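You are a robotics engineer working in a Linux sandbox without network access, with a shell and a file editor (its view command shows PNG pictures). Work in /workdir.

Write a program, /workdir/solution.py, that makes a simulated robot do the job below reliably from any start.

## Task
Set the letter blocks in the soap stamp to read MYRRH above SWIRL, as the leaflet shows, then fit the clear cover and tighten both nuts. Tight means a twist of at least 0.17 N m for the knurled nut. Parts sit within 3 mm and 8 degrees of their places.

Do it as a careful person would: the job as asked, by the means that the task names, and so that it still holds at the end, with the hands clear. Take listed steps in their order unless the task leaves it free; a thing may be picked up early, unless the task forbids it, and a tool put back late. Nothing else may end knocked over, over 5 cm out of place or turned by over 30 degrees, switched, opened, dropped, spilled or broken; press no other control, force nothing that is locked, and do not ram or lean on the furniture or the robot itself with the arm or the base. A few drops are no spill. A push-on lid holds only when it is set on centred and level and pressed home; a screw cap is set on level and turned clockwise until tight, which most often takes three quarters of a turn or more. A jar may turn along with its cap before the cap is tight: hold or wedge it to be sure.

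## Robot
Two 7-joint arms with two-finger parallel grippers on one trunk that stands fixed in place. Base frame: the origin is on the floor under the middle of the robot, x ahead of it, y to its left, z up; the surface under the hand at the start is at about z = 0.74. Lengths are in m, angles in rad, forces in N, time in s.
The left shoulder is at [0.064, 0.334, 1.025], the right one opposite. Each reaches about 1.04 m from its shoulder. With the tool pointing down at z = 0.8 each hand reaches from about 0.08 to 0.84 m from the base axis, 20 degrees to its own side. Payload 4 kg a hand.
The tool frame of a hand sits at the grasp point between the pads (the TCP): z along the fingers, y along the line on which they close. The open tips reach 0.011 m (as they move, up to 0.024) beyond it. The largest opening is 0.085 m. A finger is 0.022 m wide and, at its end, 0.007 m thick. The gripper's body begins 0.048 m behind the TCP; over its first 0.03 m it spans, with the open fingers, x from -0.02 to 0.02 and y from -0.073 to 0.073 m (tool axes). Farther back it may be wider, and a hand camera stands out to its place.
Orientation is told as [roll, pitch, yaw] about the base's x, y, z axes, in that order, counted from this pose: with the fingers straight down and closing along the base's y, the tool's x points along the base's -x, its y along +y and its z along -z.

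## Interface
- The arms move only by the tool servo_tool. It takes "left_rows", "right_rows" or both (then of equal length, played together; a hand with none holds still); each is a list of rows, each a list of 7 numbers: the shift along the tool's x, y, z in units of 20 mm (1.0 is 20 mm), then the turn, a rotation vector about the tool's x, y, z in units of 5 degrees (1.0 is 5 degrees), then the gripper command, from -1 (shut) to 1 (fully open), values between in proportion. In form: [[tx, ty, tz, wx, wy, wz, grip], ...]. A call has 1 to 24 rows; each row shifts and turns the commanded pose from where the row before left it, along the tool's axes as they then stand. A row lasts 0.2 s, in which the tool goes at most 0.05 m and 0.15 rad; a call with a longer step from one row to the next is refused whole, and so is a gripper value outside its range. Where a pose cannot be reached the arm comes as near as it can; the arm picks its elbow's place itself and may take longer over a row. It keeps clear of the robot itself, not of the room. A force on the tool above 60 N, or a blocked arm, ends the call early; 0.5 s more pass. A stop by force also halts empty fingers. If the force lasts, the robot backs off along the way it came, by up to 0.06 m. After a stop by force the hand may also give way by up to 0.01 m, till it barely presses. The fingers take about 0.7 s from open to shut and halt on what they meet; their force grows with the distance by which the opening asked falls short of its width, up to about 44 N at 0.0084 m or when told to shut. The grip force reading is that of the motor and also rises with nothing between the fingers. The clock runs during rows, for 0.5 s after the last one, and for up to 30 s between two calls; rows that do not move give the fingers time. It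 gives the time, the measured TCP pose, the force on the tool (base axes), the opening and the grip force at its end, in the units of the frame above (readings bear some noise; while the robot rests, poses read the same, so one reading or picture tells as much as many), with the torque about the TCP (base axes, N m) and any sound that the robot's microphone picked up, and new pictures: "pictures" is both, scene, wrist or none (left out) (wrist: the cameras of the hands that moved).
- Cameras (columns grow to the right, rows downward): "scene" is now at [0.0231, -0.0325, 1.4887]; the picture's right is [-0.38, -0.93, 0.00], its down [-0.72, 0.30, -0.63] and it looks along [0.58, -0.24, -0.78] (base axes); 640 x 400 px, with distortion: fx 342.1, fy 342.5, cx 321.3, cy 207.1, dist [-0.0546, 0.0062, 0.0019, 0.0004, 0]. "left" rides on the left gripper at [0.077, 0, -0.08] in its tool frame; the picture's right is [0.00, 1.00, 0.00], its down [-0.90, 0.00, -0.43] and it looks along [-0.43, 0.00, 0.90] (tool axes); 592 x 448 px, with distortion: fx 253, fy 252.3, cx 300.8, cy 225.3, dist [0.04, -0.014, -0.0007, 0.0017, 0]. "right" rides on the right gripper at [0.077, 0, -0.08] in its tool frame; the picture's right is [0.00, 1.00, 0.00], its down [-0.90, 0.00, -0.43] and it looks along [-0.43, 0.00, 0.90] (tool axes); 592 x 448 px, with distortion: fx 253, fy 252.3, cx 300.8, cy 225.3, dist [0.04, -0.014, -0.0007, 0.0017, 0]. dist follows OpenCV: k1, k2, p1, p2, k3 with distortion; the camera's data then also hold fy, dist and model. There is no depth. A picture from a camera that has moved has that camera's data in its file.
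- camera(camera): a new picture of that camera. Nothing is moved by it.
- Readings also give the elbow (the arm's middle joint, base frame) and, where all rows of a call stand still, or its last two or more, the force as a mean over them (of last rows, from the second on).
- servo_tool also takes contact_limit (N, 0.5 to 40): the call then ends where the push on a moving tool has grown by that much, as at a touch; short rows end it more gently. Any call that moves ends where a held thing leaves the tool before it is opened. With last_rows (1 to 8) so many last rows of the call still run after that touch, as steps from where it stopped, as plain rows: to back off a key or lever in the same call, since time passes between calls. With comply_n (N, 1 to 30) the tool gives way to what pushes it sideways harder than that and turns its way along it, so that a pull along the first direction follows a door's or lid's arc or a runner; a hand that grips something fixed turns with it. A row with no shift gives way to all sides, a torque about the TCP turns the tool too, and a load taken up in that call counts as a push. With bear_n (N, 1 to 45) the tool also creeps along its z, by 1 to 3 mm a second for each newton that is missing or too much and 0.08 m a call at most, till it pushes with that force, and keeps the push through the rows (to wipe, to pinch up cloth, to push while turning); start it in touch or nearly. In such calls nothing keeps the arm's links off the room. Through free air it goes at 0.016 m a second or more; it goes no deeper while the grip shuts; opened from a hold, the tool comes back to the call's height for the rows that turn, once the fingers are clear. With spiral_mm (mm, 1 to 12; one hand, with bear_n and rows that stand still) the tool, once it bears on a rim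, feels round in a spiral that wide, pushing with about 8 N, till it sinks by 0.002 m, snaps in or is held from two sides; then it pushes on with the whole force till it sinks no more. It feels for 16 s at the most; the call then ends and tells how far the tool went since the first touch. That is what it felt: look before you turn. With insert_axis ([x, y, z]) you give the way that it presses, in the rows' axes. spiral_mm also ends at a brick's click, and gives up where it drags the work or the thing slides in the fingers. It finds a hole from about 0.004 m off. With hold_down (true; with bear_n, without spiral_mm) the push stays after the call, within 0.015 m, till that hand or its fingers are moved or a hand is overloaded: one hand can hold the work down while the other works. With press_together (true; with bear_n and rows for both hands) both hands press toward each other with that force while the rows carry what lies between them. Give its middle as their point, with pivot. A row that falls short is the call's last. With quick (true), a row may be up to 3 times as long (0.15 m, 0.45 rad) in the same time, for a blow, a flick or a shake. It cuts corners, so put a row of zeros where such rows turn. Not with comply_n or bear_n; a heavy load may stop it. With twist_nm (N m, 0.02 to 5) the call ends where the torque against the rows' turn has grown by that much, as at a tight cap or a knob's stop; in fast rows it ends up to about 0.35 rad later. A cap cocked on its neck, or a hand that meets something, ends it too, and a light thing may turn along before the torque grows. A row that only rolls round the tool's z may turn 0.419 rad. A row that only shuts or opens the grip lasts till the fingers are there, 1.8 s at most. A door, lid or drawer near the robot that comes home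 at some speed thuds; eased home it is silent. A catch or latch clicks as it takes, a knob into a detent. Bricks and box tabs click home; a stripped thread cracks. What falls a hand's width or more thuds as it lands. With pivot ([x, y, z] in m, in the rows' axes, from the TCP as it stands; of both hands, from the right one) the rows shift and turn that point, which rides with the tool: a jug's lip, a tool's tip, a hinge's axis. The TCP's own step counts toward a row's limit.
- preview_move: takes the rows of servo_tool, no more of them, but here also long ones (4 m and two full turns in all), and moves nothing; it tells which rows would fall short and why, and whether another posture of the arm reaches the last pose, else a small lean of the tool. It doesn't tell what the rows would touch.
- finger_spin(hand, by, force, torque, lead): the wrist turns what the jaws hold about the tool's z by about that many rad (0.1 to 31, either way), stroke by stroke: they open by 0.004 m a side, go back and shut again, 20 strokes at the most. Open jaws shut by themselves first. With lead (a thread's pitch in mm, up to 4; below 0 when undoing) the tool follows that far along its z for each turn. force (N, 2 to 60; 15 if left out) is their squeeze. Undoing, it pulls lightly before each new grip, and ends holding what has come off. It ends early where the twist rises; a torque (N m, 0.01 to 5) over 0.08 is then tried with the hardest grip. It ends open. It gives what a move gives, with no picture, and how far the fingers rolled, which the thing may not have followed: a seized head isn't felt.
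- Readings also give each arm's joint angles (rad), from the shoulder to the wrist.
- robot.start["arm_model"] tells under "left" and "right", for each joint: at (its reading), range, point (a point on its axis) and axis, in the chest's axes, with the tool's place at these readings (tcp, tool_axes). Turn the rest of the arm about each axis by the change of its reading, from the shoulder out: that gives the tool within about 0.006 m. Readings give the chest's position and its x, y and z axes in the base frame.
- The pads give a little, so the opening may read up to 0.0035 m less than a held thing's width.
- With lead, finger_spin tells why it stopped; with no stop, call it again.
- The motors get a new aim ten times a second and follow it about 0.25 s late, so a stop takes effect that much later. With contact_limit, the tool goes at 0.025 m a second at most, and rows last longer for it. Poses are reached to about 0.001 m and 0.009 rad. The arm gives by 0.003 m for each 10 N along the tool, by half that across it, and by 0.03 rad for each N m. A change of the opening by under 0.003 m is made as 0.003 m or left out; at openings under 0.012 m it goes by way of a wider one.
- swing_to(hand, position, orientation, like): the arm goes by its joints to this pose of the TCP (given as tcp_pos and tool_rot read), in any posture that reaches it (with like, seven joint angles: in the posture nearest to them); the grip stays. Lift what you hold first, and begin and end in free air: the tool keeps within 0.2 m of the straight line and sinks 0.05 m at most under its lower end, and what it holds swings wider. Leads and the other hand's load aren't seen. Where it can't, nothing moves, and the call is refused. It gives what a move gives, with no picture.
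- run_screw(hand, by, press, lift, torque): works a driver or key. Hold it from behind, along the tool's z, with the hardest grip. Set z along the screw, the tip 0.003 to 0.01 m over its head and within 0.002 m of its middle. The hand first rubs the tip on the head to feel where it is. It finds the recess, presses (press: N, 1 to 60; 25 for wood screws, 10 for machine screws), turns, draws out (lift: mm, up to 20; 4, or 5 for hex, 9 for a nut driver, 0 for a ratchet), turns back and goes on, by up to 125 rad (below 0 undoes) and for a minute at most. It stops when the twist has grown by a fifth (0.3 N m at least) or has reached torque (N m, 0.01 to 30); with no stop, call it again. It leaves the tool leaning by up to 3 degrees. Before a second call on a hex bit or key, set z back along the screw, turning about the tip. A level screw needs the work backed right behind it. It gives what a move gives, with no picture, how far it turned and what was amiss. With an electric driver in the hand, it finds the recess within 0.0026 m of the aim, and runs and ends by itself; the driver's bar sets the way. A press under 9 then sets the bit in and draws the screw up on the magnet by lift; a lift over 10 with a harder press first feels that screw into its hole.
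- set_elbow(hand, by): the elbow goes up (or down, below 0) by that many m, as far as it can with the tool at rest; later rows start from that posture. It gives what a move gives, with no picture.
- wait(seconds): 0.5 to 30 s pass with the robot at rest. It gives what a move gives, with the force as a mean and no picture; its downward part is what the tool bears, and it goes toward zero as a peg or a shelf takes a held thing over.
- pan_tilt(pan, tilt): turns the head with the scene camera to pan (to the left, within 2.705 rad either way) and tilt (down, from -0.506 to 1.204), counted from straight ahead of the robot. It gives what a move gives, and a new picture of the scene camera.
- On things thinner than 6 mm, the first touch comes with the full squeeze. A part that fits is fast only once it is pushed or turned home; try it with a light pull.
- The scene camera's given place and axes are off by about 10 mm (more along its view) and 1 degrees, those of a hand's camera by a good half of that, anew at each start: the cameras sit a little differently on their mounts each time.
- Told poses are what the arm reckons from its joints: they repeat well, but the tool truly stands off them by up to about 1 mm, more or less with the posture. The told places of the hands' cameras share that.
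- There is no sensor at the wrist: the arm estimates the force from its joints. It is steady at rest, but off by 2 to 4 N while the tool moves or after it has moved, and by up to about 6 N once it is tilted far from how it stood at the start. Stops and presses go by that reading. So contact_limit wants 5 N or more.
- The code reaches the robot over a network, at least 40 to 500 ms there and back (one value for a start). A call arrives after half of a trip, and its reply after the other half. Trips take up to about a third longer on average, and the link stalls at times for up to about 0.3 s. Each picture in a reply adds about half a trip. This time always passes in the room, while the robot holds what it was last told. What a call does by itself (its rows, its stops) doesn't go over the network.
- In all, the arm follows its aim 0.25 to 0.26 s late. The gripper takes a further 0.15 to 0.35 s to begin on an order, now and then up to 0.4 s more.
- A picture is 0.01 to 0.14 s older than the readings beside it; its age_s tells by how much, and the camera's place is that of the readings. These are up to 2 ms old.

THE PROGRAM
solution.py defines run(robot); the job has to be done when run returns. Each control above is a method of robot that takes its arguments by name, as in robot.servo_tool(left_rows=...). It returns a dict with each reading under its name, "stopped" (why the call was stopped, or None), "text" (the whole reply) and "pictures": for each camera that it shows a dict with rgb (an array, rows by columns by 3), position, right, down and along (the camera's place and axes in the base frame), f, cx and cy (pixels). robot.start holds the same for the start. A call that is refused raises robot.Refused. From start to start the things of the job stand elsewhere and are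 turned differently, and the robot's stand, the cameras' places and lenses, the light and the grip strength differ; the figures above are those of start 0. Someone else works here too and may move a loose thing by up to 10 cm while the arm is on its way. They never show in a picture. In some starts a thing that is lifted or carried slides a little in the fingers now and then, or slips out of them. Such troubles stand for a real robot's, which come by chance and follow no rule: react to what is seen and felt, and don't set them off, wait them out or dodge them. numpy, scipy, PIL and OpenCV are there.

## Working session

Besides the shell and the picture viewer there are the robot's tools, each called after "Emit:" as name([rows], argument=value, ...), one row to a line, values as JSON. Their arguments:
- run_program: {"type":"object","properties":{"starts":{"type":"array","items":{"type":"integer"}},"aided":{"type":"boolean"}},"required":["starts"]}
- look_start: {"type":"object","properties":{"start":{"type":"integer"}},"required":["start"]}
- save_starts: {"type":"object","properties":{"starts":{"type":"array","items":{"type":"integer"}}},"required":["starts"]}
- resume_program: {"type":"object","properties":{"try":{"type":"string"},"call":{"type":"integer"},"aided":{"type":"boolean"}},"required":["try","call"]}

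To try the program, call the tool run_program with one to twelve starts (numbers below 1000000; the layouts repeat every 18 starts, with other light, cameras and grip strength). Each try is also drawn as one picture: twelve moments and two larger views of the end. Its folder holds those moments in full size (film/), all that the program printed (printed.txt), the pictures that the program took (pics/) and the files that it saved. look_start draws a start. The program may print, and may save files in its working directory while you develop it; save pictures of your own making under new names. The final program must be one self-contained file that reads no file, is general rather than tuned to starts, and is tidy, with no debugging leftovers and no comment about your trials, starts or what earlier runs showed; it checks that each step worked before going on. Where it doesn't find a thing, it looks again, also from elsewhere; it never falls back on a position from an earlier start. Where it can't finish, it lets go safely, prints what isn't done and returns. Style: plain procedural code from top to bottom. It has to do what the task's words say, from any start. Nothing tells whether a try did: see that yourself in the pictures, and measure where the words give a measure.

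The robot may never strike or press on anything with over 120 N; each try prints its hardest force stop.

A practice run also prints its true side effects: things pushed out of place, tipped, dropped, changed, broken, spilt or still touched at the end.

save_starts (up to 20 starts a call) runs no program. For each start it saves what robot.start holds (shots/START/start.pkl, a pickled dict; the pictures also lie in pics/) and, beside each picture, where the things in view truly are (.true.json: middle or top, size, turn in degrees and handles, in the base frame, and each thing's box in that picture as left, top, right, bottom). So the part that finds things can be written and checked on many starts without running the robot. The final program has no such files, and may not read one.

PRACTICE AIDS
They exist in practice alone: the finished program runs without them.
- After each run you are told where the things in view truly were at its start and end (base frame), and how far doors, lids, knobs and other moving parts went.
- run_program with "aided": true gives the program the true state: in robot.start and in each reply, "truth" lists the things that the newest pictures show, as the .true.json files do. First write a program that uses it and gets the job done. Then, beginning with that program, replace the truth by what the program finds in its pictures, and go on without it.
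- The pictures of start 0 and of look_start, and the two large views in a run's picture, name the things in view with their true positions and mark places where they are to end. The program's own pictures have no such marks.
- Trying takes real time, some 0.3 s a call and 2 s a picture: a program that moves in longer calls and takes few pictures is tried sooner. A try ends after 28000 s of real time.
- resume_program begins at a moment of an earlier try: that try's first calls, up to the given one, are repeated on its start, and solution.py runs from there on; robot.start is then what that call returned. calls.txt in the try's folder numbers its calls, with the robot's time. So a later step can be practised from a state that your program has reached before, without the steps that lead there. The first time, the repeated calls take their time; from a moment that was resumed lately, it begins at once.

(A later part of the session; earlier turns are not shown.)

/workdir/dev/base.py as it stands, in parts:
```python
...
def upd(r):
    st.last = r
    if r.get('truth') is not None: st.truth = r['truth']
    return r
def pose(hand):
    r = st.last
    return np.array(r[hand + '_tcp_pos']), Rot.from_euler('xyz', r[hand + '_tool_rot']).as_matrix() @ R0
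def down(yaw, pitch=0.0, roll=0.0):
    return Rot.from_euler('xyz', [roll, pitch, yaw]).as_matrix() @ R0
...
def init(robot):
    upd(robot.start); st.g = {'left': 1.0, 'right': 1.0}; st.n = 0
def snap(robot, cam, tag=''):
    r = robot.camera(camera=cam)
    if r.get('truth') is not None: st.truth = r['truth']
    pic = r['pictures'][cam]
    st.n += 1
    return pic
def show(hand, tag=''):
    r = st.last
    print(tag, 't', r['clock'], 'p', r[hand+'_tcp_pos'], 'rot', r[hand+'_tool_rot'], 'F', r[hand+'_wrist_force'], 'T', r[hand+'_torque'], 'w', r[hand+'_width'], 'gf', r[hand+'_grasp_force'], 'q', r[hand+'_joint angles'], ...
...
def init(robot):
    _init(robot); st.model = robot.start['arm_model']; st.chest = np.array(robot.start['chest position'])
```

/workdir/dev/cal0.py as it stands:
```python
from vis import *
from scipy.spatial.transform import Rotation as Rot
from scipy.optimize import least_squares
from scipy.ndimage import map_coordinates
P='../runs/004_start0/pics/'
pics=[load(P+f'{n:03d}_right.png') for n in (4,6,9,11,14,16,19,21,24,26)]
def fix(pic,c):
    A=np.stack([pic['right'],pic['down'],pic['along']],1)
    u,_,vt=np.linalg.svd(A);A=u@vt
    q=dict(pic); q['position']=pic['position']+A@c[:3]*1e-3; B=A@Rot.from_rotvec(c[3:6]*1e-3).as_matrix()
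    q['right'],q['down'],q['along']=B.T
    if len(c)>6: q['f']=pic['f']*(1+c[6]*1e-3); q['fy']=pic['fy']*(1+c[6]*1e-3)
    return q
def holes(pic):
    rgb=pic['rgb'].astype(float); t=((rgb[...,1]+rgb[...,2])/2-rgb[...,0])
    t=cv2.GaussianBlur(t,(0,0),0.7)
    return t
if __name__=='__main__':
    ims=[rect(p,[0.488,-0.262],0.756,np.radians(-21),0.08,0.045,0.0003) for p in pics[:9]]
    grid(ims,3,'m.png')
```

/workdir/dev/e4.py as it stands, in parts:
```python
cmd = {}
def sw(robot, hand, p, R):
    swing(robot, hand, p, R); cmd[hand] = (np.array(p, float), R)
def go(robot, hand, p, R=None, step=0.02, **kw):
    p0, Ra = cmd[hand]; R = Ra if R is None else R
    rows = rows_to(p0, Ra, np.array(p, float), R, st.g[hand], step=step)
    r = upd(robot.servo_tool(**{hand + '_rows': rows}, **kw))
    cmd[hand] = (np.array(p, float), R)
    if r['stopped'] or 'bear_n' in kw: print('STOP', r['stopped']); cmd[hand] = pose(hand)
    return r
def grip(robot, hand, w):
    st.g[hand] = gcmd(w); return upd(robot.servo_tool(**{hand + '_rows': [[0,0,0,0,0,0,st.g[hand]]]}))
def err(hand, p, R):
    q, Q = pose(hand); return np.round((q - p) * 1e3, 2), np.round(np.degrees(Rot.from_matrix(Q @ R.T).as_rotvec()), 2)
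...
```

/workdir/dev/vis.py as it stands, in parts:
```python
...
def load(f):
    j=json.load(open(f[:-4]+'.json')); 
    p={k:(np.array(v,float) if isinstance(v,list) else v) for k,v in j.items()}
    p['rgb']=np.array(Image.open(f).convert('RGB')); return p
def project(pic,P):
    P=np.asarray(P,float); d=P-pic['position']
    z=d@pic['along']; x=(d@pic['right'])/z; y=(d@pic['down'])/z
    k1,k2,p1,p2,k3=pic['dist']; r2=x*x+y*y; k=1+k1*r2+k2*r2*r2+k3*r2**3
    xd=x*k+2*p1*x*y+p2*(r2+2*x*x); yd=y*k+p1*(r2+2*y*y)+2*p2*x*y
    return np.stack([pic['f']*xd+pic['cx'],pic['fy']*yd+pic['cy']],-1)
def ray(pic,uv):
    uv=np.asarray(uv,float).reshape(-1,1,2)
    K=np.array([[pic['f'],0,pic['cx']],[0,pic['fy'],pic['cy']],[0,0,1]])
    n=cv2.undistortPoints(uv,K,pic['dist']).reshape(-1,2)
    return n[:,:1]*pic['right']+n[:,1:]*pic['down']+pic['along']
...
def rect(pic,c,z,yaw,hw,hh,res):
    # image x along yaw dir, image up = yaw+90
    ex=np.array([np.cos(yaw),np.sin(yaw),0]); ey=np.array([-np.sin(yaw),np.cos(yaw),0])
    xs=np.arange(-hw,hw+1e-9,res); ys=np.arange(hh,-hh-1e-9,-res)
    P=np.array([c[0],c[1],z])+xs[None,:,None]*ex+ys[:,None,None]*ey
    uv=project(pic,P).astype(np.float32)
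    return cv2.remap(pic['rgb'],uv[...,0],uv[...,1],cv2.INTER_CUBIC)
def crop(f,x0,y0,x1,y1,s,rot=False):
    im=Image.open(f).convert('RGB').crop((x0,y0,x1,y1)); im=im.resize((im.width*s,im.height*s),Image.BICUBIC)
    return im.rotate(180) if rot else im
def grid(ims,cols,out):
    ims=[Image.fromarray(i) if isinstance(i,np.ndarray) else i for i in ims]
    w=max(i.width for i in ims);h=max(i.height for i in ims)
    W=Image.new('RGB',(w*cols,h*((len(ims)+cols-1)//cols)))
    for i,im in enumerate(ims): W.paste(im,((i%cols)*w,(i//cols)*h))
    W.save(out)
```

```bash
cd /workdir && sed -n '1,/^def run/p' dev/e4.py | head -n -1 > dev/base2.py && cat > dev/e5.py <<'E'
def txt(r): print('   |', ' / '.join(l for l in r['text'].split('\n') if not l.startswith(('left_','right_','chest','head','clock','right joints','left joints'))))
def run(robot):
    init(robot); H = 'right'
    sw(robot, 'left', [0.38, 0.3, 1.05], down(0.2))
    B = np.array([0.48728, -0.26325]); by = -0.365
    ex = np.array([np.cos(by), np.sin(by)]); ey = np.array([-ex[1], ex[0]])
    c = np.array([0.48426, -0.54592]); yaw = np.radians(-84.6); u = np.array([np.cos(yaw), np.sin(yaw)])
    grip(robot, H, 0.028)
    R = down(yaw + np.pi); p = np.r_[c + 0.0045 * u, 0.782]
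    sw(robot, H, p + [0, 0, 0.08], R); go(robot, H, p + [0, 0, 0.03]); snap(robot, H)
    txt(go(robot, H, p, contact_limit=8)); snap(robot, H); show(H)
    grip(robot, H, 0.0); show(H); snap(robot, H); pg, Rg = pose(H)
    off = Rg.T @ (np.r_[c, 0.7535 - 0.0135] - pg); off[1] = 0; print('off', off)
    go(robot, H, p + [0, 0, 0.08]); show(H); snap(robot, H)
    R = down(by + np.pi); s = np.r_[B + 0.018 * ey, 0.758]
    p = s - R @ off
    sw(robot, H, p + [0, 0, 0.07], R); go(robot, H, p + [0, 0, 0.035]); snap(robot, H); show(H)
    go(robot, H, p + [0, 0, 0.002]); snap(robot, H); show(H); print(err(H, p, R))
    txt(go(robot, H, p - [0, 0, 0.017], step=0.002, contact_limit=5)); show(H); print(err(H, p, R)); snap(robot, H)
    # deliberately 1.5 mm off, then feel for the socket
    go(robot, H, p + [0, 0, 0.004]); go(robot, H, p + [0.0012, 0.0012, 0.002]); print(err(H, p, R))
    txt(go(robot, H, p + [0.0012, 0.0012, -0.017], step=0.002, contact_limit=5)); show(H); print(err(H, p, R))
    txt(upd(robot.servo_tool(right_rows=[[0,0,0,0,0,0,-1]]*3, bear_n=8, spiral_mm=3))); show(H); print(err(H, p, R)); cmd[H] = pose(H); snap(robot, H)
    grip(robot, H, 0.025); show(H); snap(robot, H)
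    go(robot, H, p + [0, 0, 0.04]); snap(robot, H); go(robot, H, p + [0, 0, 0.08])
    # cover
    grip(robot, H, 0.035)
    c = np.array([0.6173, -0.3030]); yaw = np.radians(-91)
    for R, dz, back in ((down(0.1), 0.85, 0.0), (down(0.1, 0.43), 0.84, -0.06), (down(yaw + np.pi), 0.85, 0), (down(yaw + np.pi), 0.815, 0)):
        sw(robot, H, np.r_[c - [back, 0], dz], R); snap(robot, H)
    p = np.r_[c, 0.777]
    txt(go(robot, H, p, contact_limit=8)); snap(robot, H); grip(robot, H, 0.0); show(H); snap(robot, H)
    go(robot, H, p + [0, 0, 0.1]); show(H); snap(robot, H)
    R = down(by + np.pi); p = np.r_[B, 0.777 + 0.055]
    sw(robot, H, p + [0, 0, 0.04], R); snap(robot, H); go(robot, H, p + [0, 0, 0.003]); snap(robot, H); print(err(H, p, R))
    txt(go(robot, H, p - [0, 0, 0.028], step=0.002, contact_limit=5)); show(H); print(err(H, p, R)); snap(robot, H)
E
cat dev/base.py dev/base2.py dev/e5.py > solution.py
```

```text
(no output)
```

Emit:
run_program(starts=[0])

```text
start 0: the program ran to its end; ended at 99 s after 48 calls; force stops 0; side effects: st cover is still touched; picture: runs/007_start0/film.png
truly, at the start (base frame, m): stamp body middle [0.488, -0.262, 0.768], turned -21.0 degrees; letter m block middle [0.68, -0.194, 0.754], turned 168.0 degrees; letter y block middle [0.734, -0.374, 0.754], turned 18.0 degrees; letter r block middle [0.744, -0.455, 0.754], turned 25.0 degrees; letter r block middle [0.702, -0.648, 0.754], turned 122.0 degrees; letter h block middle [0.417, -0.171, 0.754], turned -96.0 degrees; letter s block middle [0.355, -0.43, 0.754], turned -54.0 degrees; letter w block middle [0.708, -0.564, 0.754], turned 44.0 degrees; letter i block middle [0.688, -0.151, 0.754], turned -100.0 degrees; letter r block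 middle [0.485, -0.545, 0.754], turned -85.0 degrees; letter l block middle [0.722, -0.199, 0.754], turned -143.0 degrees; stamp cover middle [0.618, -0.302, 0.755], turned -91.0 degrees; knurled nut middle [0.737, -0.125, 0.748], turned 18.0 degrees; knurled nut middle [0.476, -0.355, 0.748], turned -34.0 degrees; letter t block middle [0.56, -0.436, 0.759], turned -90.0 degrees; letter u block middle [0.56, -0.482, 0.759], turned -90.0 degrees
truly, at the end (base frame, m): stamp body middle [0.487, -0.258, 0.768], turned -21.0 degrees; letter m block middle [0.68, -0.194, 0.754], turned 168.0 degrees; letter r block middle [0.744, -0.455, 0.754], turned 25.0 degrees; letter r block middle [0.702, -0.648, 0.754], turned 122.0 degrees; letter h block middle [0.417, -0.171, 0.754], turned -96.0 degrees; letter s block middle [0.355, -0.43, 0.754], turned -54.0 degrees; letter w block middle [0.708, -0.564, 0.754], turned 44.0 degrees; letter i block middle [0.688, -0.151, 0.754], turned -100.0 degrees; letter r block middle [0.494, -0.241, 0.76], turned -22.0 degrees; letter l block middle [0.722, -0.199, 0.754], turned -143.0 degrees; stamp cover middle [0.487, -0.263, 0.81], turned -21.0 degrees; knurled nut middle [0.737, -0.125, 0.748], turned 18.0 degrees; knurled nut middle [0.476, -0.355, 0.748], turned -34.0 degrees; letter o block middle [0.56, -0.164, 0.759], turned -90.0 degrees; letter n block middle [0.56, -0.118, 0.759], turned -90.0 degrees; letter t block middle [0.56, -0.436, 0.759], turned -90.0 degrees
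 0.642, -0.323] stop stopped in row 9 (right hand): the force on the tool changed by as much as was asked; the commanded pose now lies on the row's line, as far along as the tool got
(array([  0.7 ,   1.15, -11.89]), array([0.04, 0.11, 0.02]))
   | the right tool went since the first touch: [-0.0007, 0.0039, 0.0]
 t 54.2 p [0.4975, -0.243, 0.7882] rot [0.0, -0.002, 2.754] F [-3.1, -1.3, 8.3] T [-0.23, -0.03, -0.1] w 0.018 gf 43.8 q [0.353, 0.681, 0.236, 1.85, -0.25, 0.641, -0.354] stop None
(array([  0.1 ,   4.85, -12.19]), array([ 0.04,  0.11, -1.29]))
 t 56.9 p [0.4973, -0.2432, 0.7882] rot [0.0, 0.0, 2.754] F [-0.4, 0.5, 0.3] T [-0.08, -0.13, -0.05] w 0.0248 gf 0.0 q [0.353, 0.681, 0.237, 1.85, -0.25, 0.641, -0.354] stop None
swing [ 0.211  0.776  0.3    1.376 -0.245  1.026 -2.907] dq [ 0.005  0.002  0.011 -0.004 -0.006  0.005  0.008] dp [ 0.  -0.5  0.3] dt 8.4 None
NO IK [ 0.6773 -0.303   0.84  ]
swing [ 0.211  0.777  0.3    1.375 -0.245  1.026 -1.453] dq [-0.005  0.    -0.01  -0.003  0.009  0.004 -0.011] dp [-0.3 -0.1  0.5] dt 6.7 None
swing [ 0.212  0.826  0.3    1.407 -0.27   0.949 -1.434] dq [-0.011  0.    -0.019 -0.006  0.019  0.006 -0.018] dp [ 0.1 -0.1  0.2] dt 2.1 None
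   | 
 t 85.7 p [0.6173, -0.3029, 0.7769] rot [0.001, 0.0, 1.55] F [0.8, 0.7, 1.7] T [-0.14, 0.18, 0.02] w 0.012 gf 43.7 q [0.195, 0.883, 0.267, 1.428, -0.271, 0.869, -1.438] stop None
 t 88.3 p [0.6174, -0.3035, 0.8778] rot [0.003, 0.002, 1.55] F [1.6, 0.6, -1.6] T [-0.15, 0.33, -0.17] w 0.012 gf 44.2 q [0.213, 0.744, 0.305, 1.34, -0.23, 1.096, -1.468] stop None
swing [ 0.362  0.505  0.3    1.825 -0.193  0.84  -0.333] dq [-0.013 -0.002 -0.017  0.001  0.011 -0.    -0.011] dp [-0.2 -0.2  0.3] dt 5.1 None
(array([ 0.12, -0.25,  3.2 ]), array([ 0.11, -0.04, -0.09]))
STOP stopped in row 4 (right hand): the force on the tool changed by as much as was asked; the commanded pose now lies on the row's line, as far along as the tool got
   | stopped in row 4 (right hand): the force on the tool changed by as much as was asked; the commanded pose now lies on the row's line, as far along as the tool got
 t 97.9 p [0.4877, -0.2634, 0.832] rot [-0.002, 0.0, 2.775] F [0.5, -0.3, 0.0] T [0.16, 0.11, 0.0] w 0.012 gf 44.5 q [0.33, 0.574, 0.258, 1.866, -0.211, 0.728, -0.321] stop stopped in row 4 (right hand): the force on the tool changed by as much as was asked; the commanded pose now lies on the row's line, as far along as the tool got
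(array([ 0.42, -0.15, -0.  ]), array([ 0.11, -0.04, -0.09]))
```

```bash
cd /workdir && grep -v ^swing runs/007_start0/printed.txt | sed 's/ q \[[^]]*\]//' | cut -c1-420; P=runs/007_start0/pics; ls $P/*right.png | xargs -n1 basename | tr '\n' ' '; wc -l runs/007_start0/calls.txt
```

```text
   | 
 t 15.4 p [0.4842, -0.5496, 0.782] rot [0.002, 0.0, 1.66] F [1.3, -0.2, 1.7] T [0.07, 0.25, -0.01] w 0.0284 gf 0.0 stop None
 t 17.6 p [0.4844, -0.5498, 0.7824] rot [0.0, 0.002, 1.669] F [1.1, -0.1, 1.0] T [-0.01, 0.21, -0.15] w 0.018 gf 44.2 stop None
off [-0.00395982  0.          0.04239217]
 t 20.1 p [0.4841, -0.5501, 0.8628] rot [0.0, 0.002, 1.669] F [2.2, 1.3, -0.9] T [-0.22, 0.31, -0.17] w 0.018 gf 44.0 stop None
 t 25.0 p [0.497, -0.2475, 0.8352] rot [0.001, -0.005, 2.777] F [1.1, 1.0, -0.3] T [-0.23, 0.2, 0.1] w 0.018 gf 44.3 stop None
 t 27.1 p [0.4974, -0.2483, 0.8025] rot [0.003, -0.005, 2.777] F [1.9, 0.6, -0.4] T [-0.15, 0.18, -0.02] w 0.018 gf 43.7 stop None
(array([-0.  , -0.45,  2.11]), array([-0.06,  0.33,  0.02]))
STOP stopped in row 9 (right hand): the force on the tool changed by as much as was asked; the commanded pose now lies on the row's line, as far along as the tool got
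   | stopped in row 9 (right hand): the force on the tool changed by as much as was asked; the commanded pose now lies on the row's line, as far along as the tool got
 t 30.6 p [0.4977, -0.2476, 0.7884] rot [0.001, -0.003, 2.777] F [0.7, 0.7, 1.6] T [-0.16, 0.07, 0.15] w 0.018 gf 43.9 stop stopped in row 9 (right hand): the force on the tool changed by as much as was asked; the commanded pose now lies on the row's line, as far along as the tool got
(array([  0.3 ,   0.25, -11.99]), array([0.01, 0.18, 0.02]))
(array([0.8 , 0.65, 1.21]), array([-0.01,  0.13,  0.02]))
STOP stopped in row 9 (right hand): the force on the tool changed by as much as was asked; the commanded pose now lies on the row's line, as far along as the tool got
   | stopped in row 9 (right hand): the force on the tool changed by as much as was asked; the commanded pose now lies on the row's line, as far along as the tool got
 t 36.6 p [0.4981, -0.2467, 0.7885] rot [0.0, -0.002, 2.777] F [0.6, 0.8, 1.3] T [-0.11, 0.16, 0.11] w 0.018 gf 43.4 stop stopped in row 9 (right hand): the force on the tool changed by as much as was asked; the commanded pose now lies on the row's line, as far along as the tool got
(array([  0.7 ,   1.15, -11.89]), array([0.04, 0.11, 0.02]))
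   | the right tool went since the first touch: [-0.0007, 0.0039, 0.0]
 t 54.2 p [0.4975, -0.243, 0.7882] rot [0.0, -0.002, 2.754] F [-3.1, -1.3, 8.3] T [-0.23, -0.03, -0.1] w 0.018 gf 43.8 stop None
(array([  0.1 ,   4.85, -12.19]), array([ 0.04,  0.11, -1.29]))
 t 56.9 p [0.4973, -0.2432, 0.7882] rot [0.0, 0.0, 2.754] F [-0.4, 0.5, 0.3] T [-0.08, -0.13, -0.05] w 0.0248 gf 0.0 stop None
NO IK [ 0.6773 -0.303   0.84  ]
   | 
 t 85.7 p [0.6173, -0.3029, 0.7769] rot [0.001, 0.0, 1.55] F [0.8, 0.7, 1.7] T [-0.14, 0.18, 0.02] w 0.012 gf 43.7 stop None
 t 88.3 p [0.6174, -0.3035, 0.8778] rot [0.003, 0.002, 1.55] F [1.6, 0.6, -1.6] T [-0.15, 0.33, -0.17] w 0.012 gf 44.2 stop None
(array([ 0.12, -0.25,  3.2 ]), array([ 0.11, -0.04, -0.09]))
STOP stopped in row 4 (right hand): the force on the tool changed by as much as was asked; the commanded pose now lies on the row's line, as far along as the tool got
   | stopped in row 4 (right hand): the force on the tool changed by as much as was asked; the commanded pose now lies on the row's line, as far along as the tool got
 t 97.9 p [0.4877, -0.2634, 0.832] rot [-0.002, 0.0, 2.775] F [0.5, -0.3, 0.0] T [0.16, 0.11, 0.0] w 0.012 gf 44.5 stop stopped in row 4 (right hand): the force on the tool changed by as much as was asked; the commanded pose now lies on the row's line, as far along as the tool got
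(array([ 0.42, -0.15, -0.  ]), array([ 0.11, -0.04, -0.09]))
000_right.png 006_right.png 008_right.png 011_right.png 013_right.png 017_right.png 019_right.png 022_right.png 029_right.png 031_right.png 033_right.png 039_right.png 040_right.png 043_right.png 045_right.png 048_right.png 050_right.png 053_right.png 056_right.png 058_right.png 060_right.png 48 runs/007_start0/calls.txt
```

```bash
cd /workdir/dev && python3 -c "
from vis import *
P='../runs/007_start0/pics/'
grid([crop(P+f'{n:03d}_right.png',150,70,450,400,2) for n in (8,13,17,19,22,33)],3,'m.png')
grid([crop(P+f'{n:03d}_right.png',150,40,450,370,2) for n in (39,45,48,53,56,58)],3,'m2.png')
"
```

```text
(no output)
```

View /workdir/dev/m.png

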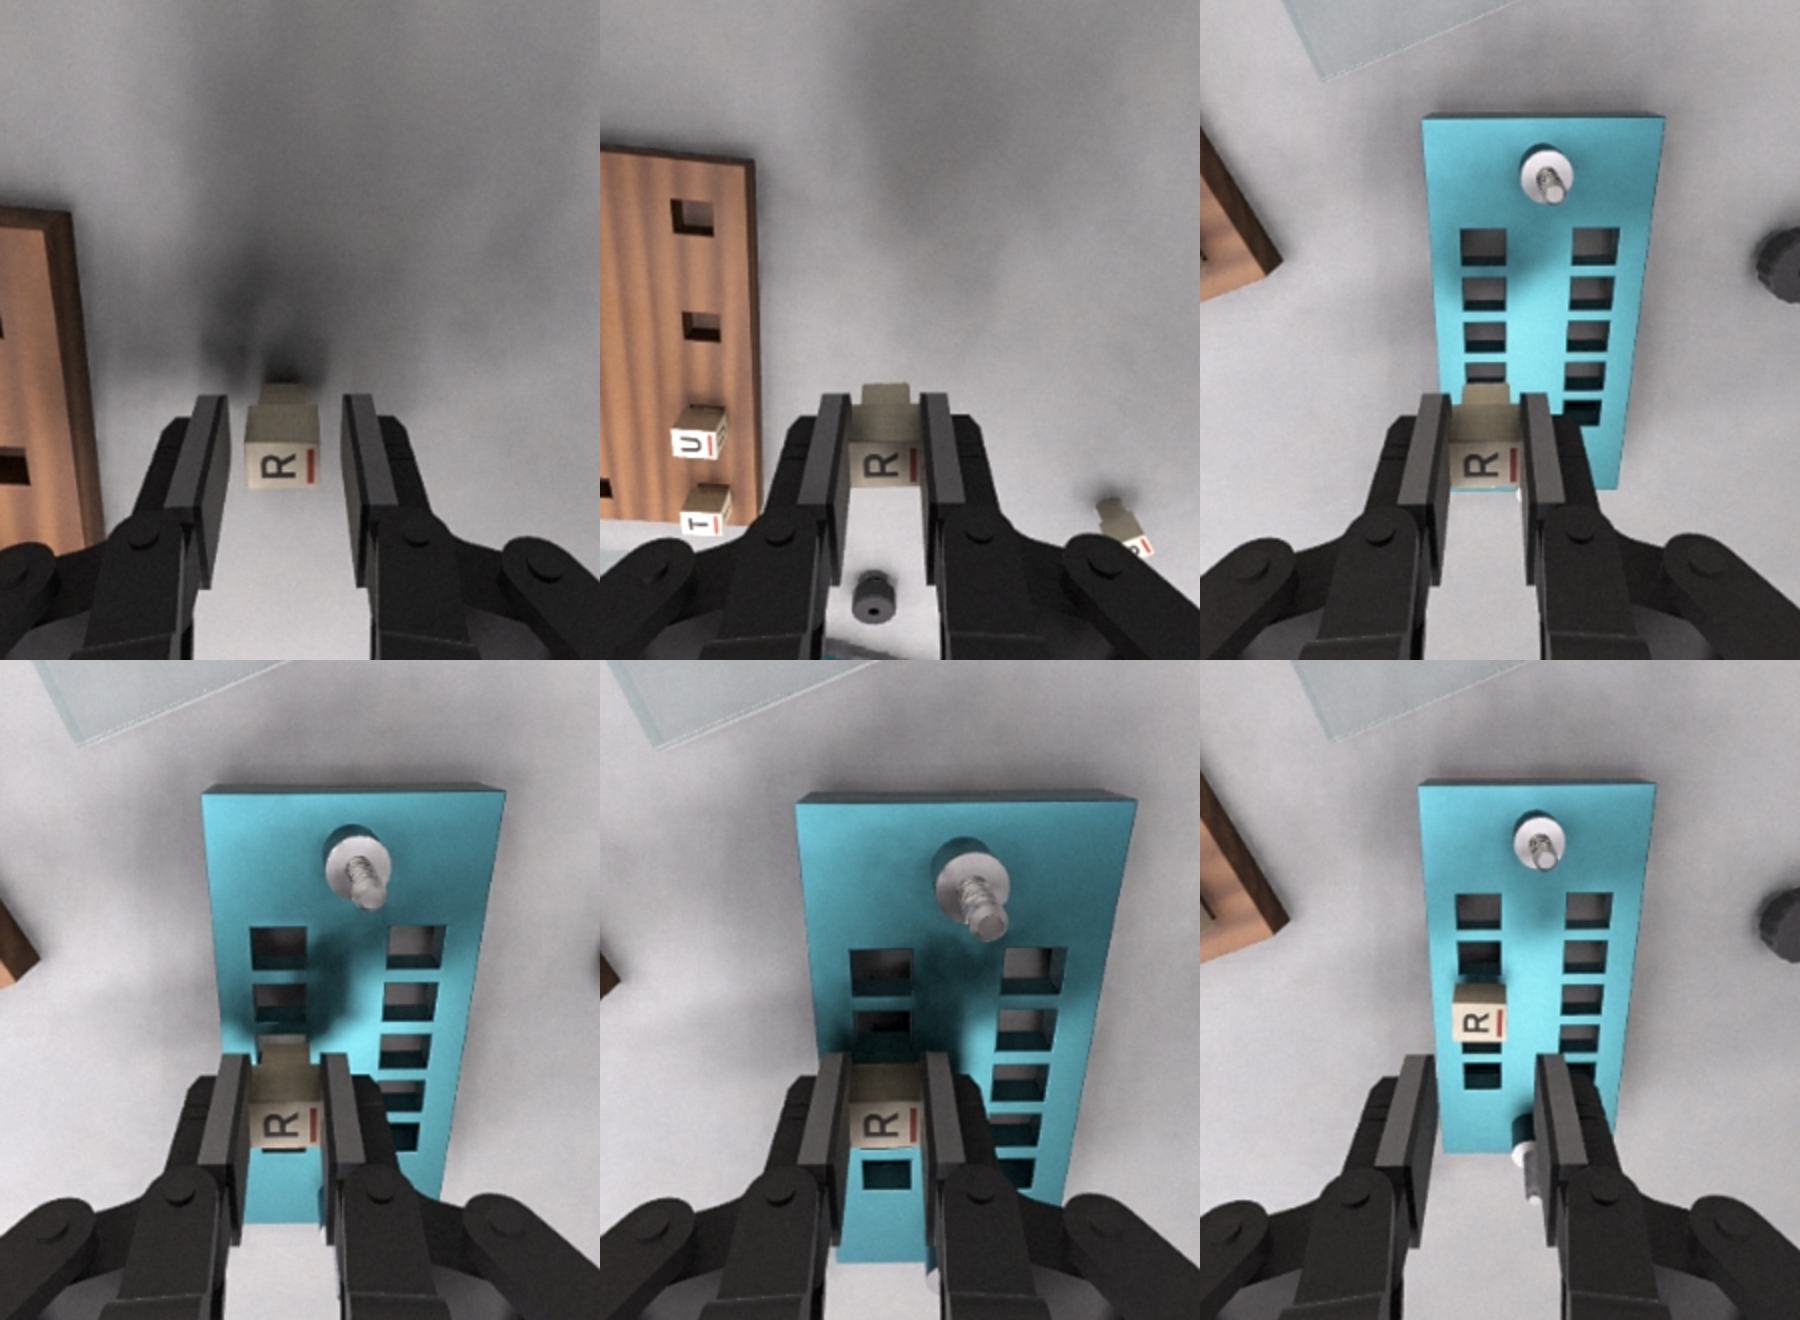

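View /workdir/dev/m2.png

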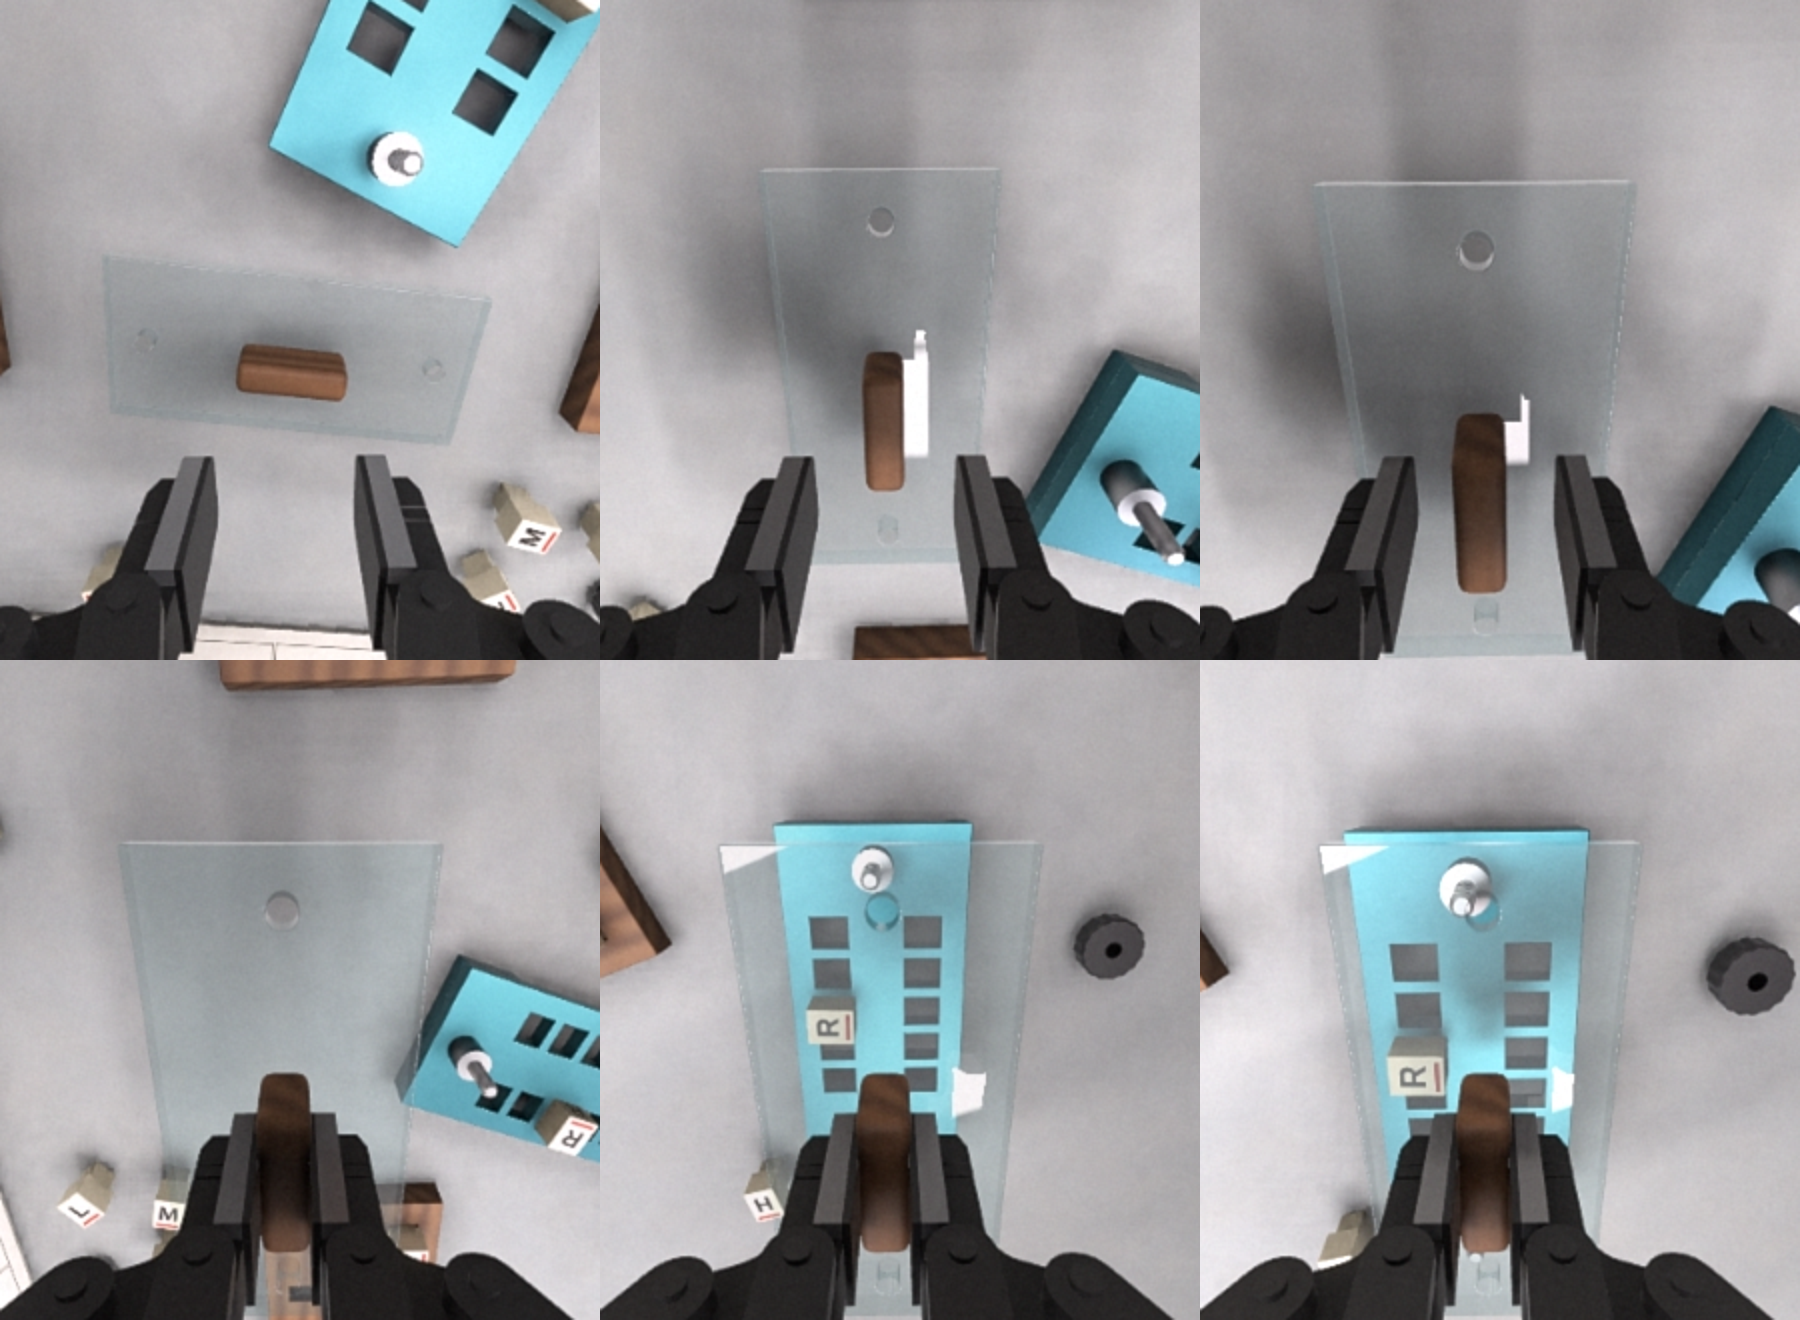

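```bash
cd /workdir/dev && cat > m3.py <<'E'
from cal0 import *
x=np.load('cal004.npy'); c=x[4:10]
P='../runs/007_start0/pics/'
V={n:fix(load(P+f'{n:03d}_right.png'),c) for n in (13,17,19,22,33,39,43,45,48,53,56,58)}
def tri(obs):
    A=np.zeros((3,3));b=np.zeros(3)
    for p,uv in obs:
        d=ray(p,uv)[0];d/=np.linalg.norm(d);M=np.eye(3)-np.outer(d,d);A+=M;b+=M@p['position']
    return np.linalg.solve(A,b)*1e3
def gridlines(im,res,step=0.005):
    im=im.copy();h,w=im.shape[:2]
    for k in range(-40,41):
        X=int(round((w-1)/2+k*step/res));Y=int(round((h-1)/2+k*step/res)); a=0.35 if k%2==0 else 0.15
        if 0<=X<w: im[::3,X]=im[::3,X]*(1-a*2)+np.array([255,0,0])*a*2
        if 0<=Y<h: im[Y,::3]=im[Y,::3]*(1-a*2)+np.array([255,0,0])*a*2
    return im
def vplane(p,c,ex,hw,z0,z1,res):
    xs=np.arange(-hw,hw+1e-9,res); zs=np.arange(z1,z0-1e-9,-res)
    Q=np.array([c[0],c[1],0])+xs[None,:,None]*np.array([ex[0],ex[1],0])+zs[:,None,None]*np.array([0,0,1])
    uv=project(p,Q).astype(np.float32); return cv2.remap(p['rgb'],uv[...,0],uv[...,1],cv2.INTER_CUBIC)
if __name__=='__main__':
    st=lambda im:np.clip((im.astype(float)-np.median(im))*2.5+128,0,255).astype(np.uint8)
    ims=[gridlines(st(rect(V[n],[0.6173,-0.3030],0.746,np.radians(-91),0.08,0.04,0.0002)),0.0002) for n in (39,43,45,48)]
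    grid(ims,2,'m.png')
    Q='../runs/004_start0/pics/'
    ex=np.array([np.cos(-0.365),np.sin(-0.365)]); B=np.array([0.48728,-0.26325])
    ims=[gridlines(vplane(fix(load(Q+f'{n:03d}_right.png'),c),B,ex,0.08,0.75,0.81,0.0002),0.0002) for n in (14,24)]
    ims.append(gridlines(vplane(fix(load('../runs/003_start0/pics/028_right.png'),c),[0.6173-0.006,-0.3030],[0,1],0.08,0.73,0.79,0.0002),0.0002))
    ims.append(gridlines(vplane(V[13],[0.4753,-0.356],[1,0],0.08,0.73,0.79,0.0002),0.0002))
    grid(ims,2,'m2.png')
E
python3 m3.py
```

```text
(no output)
```

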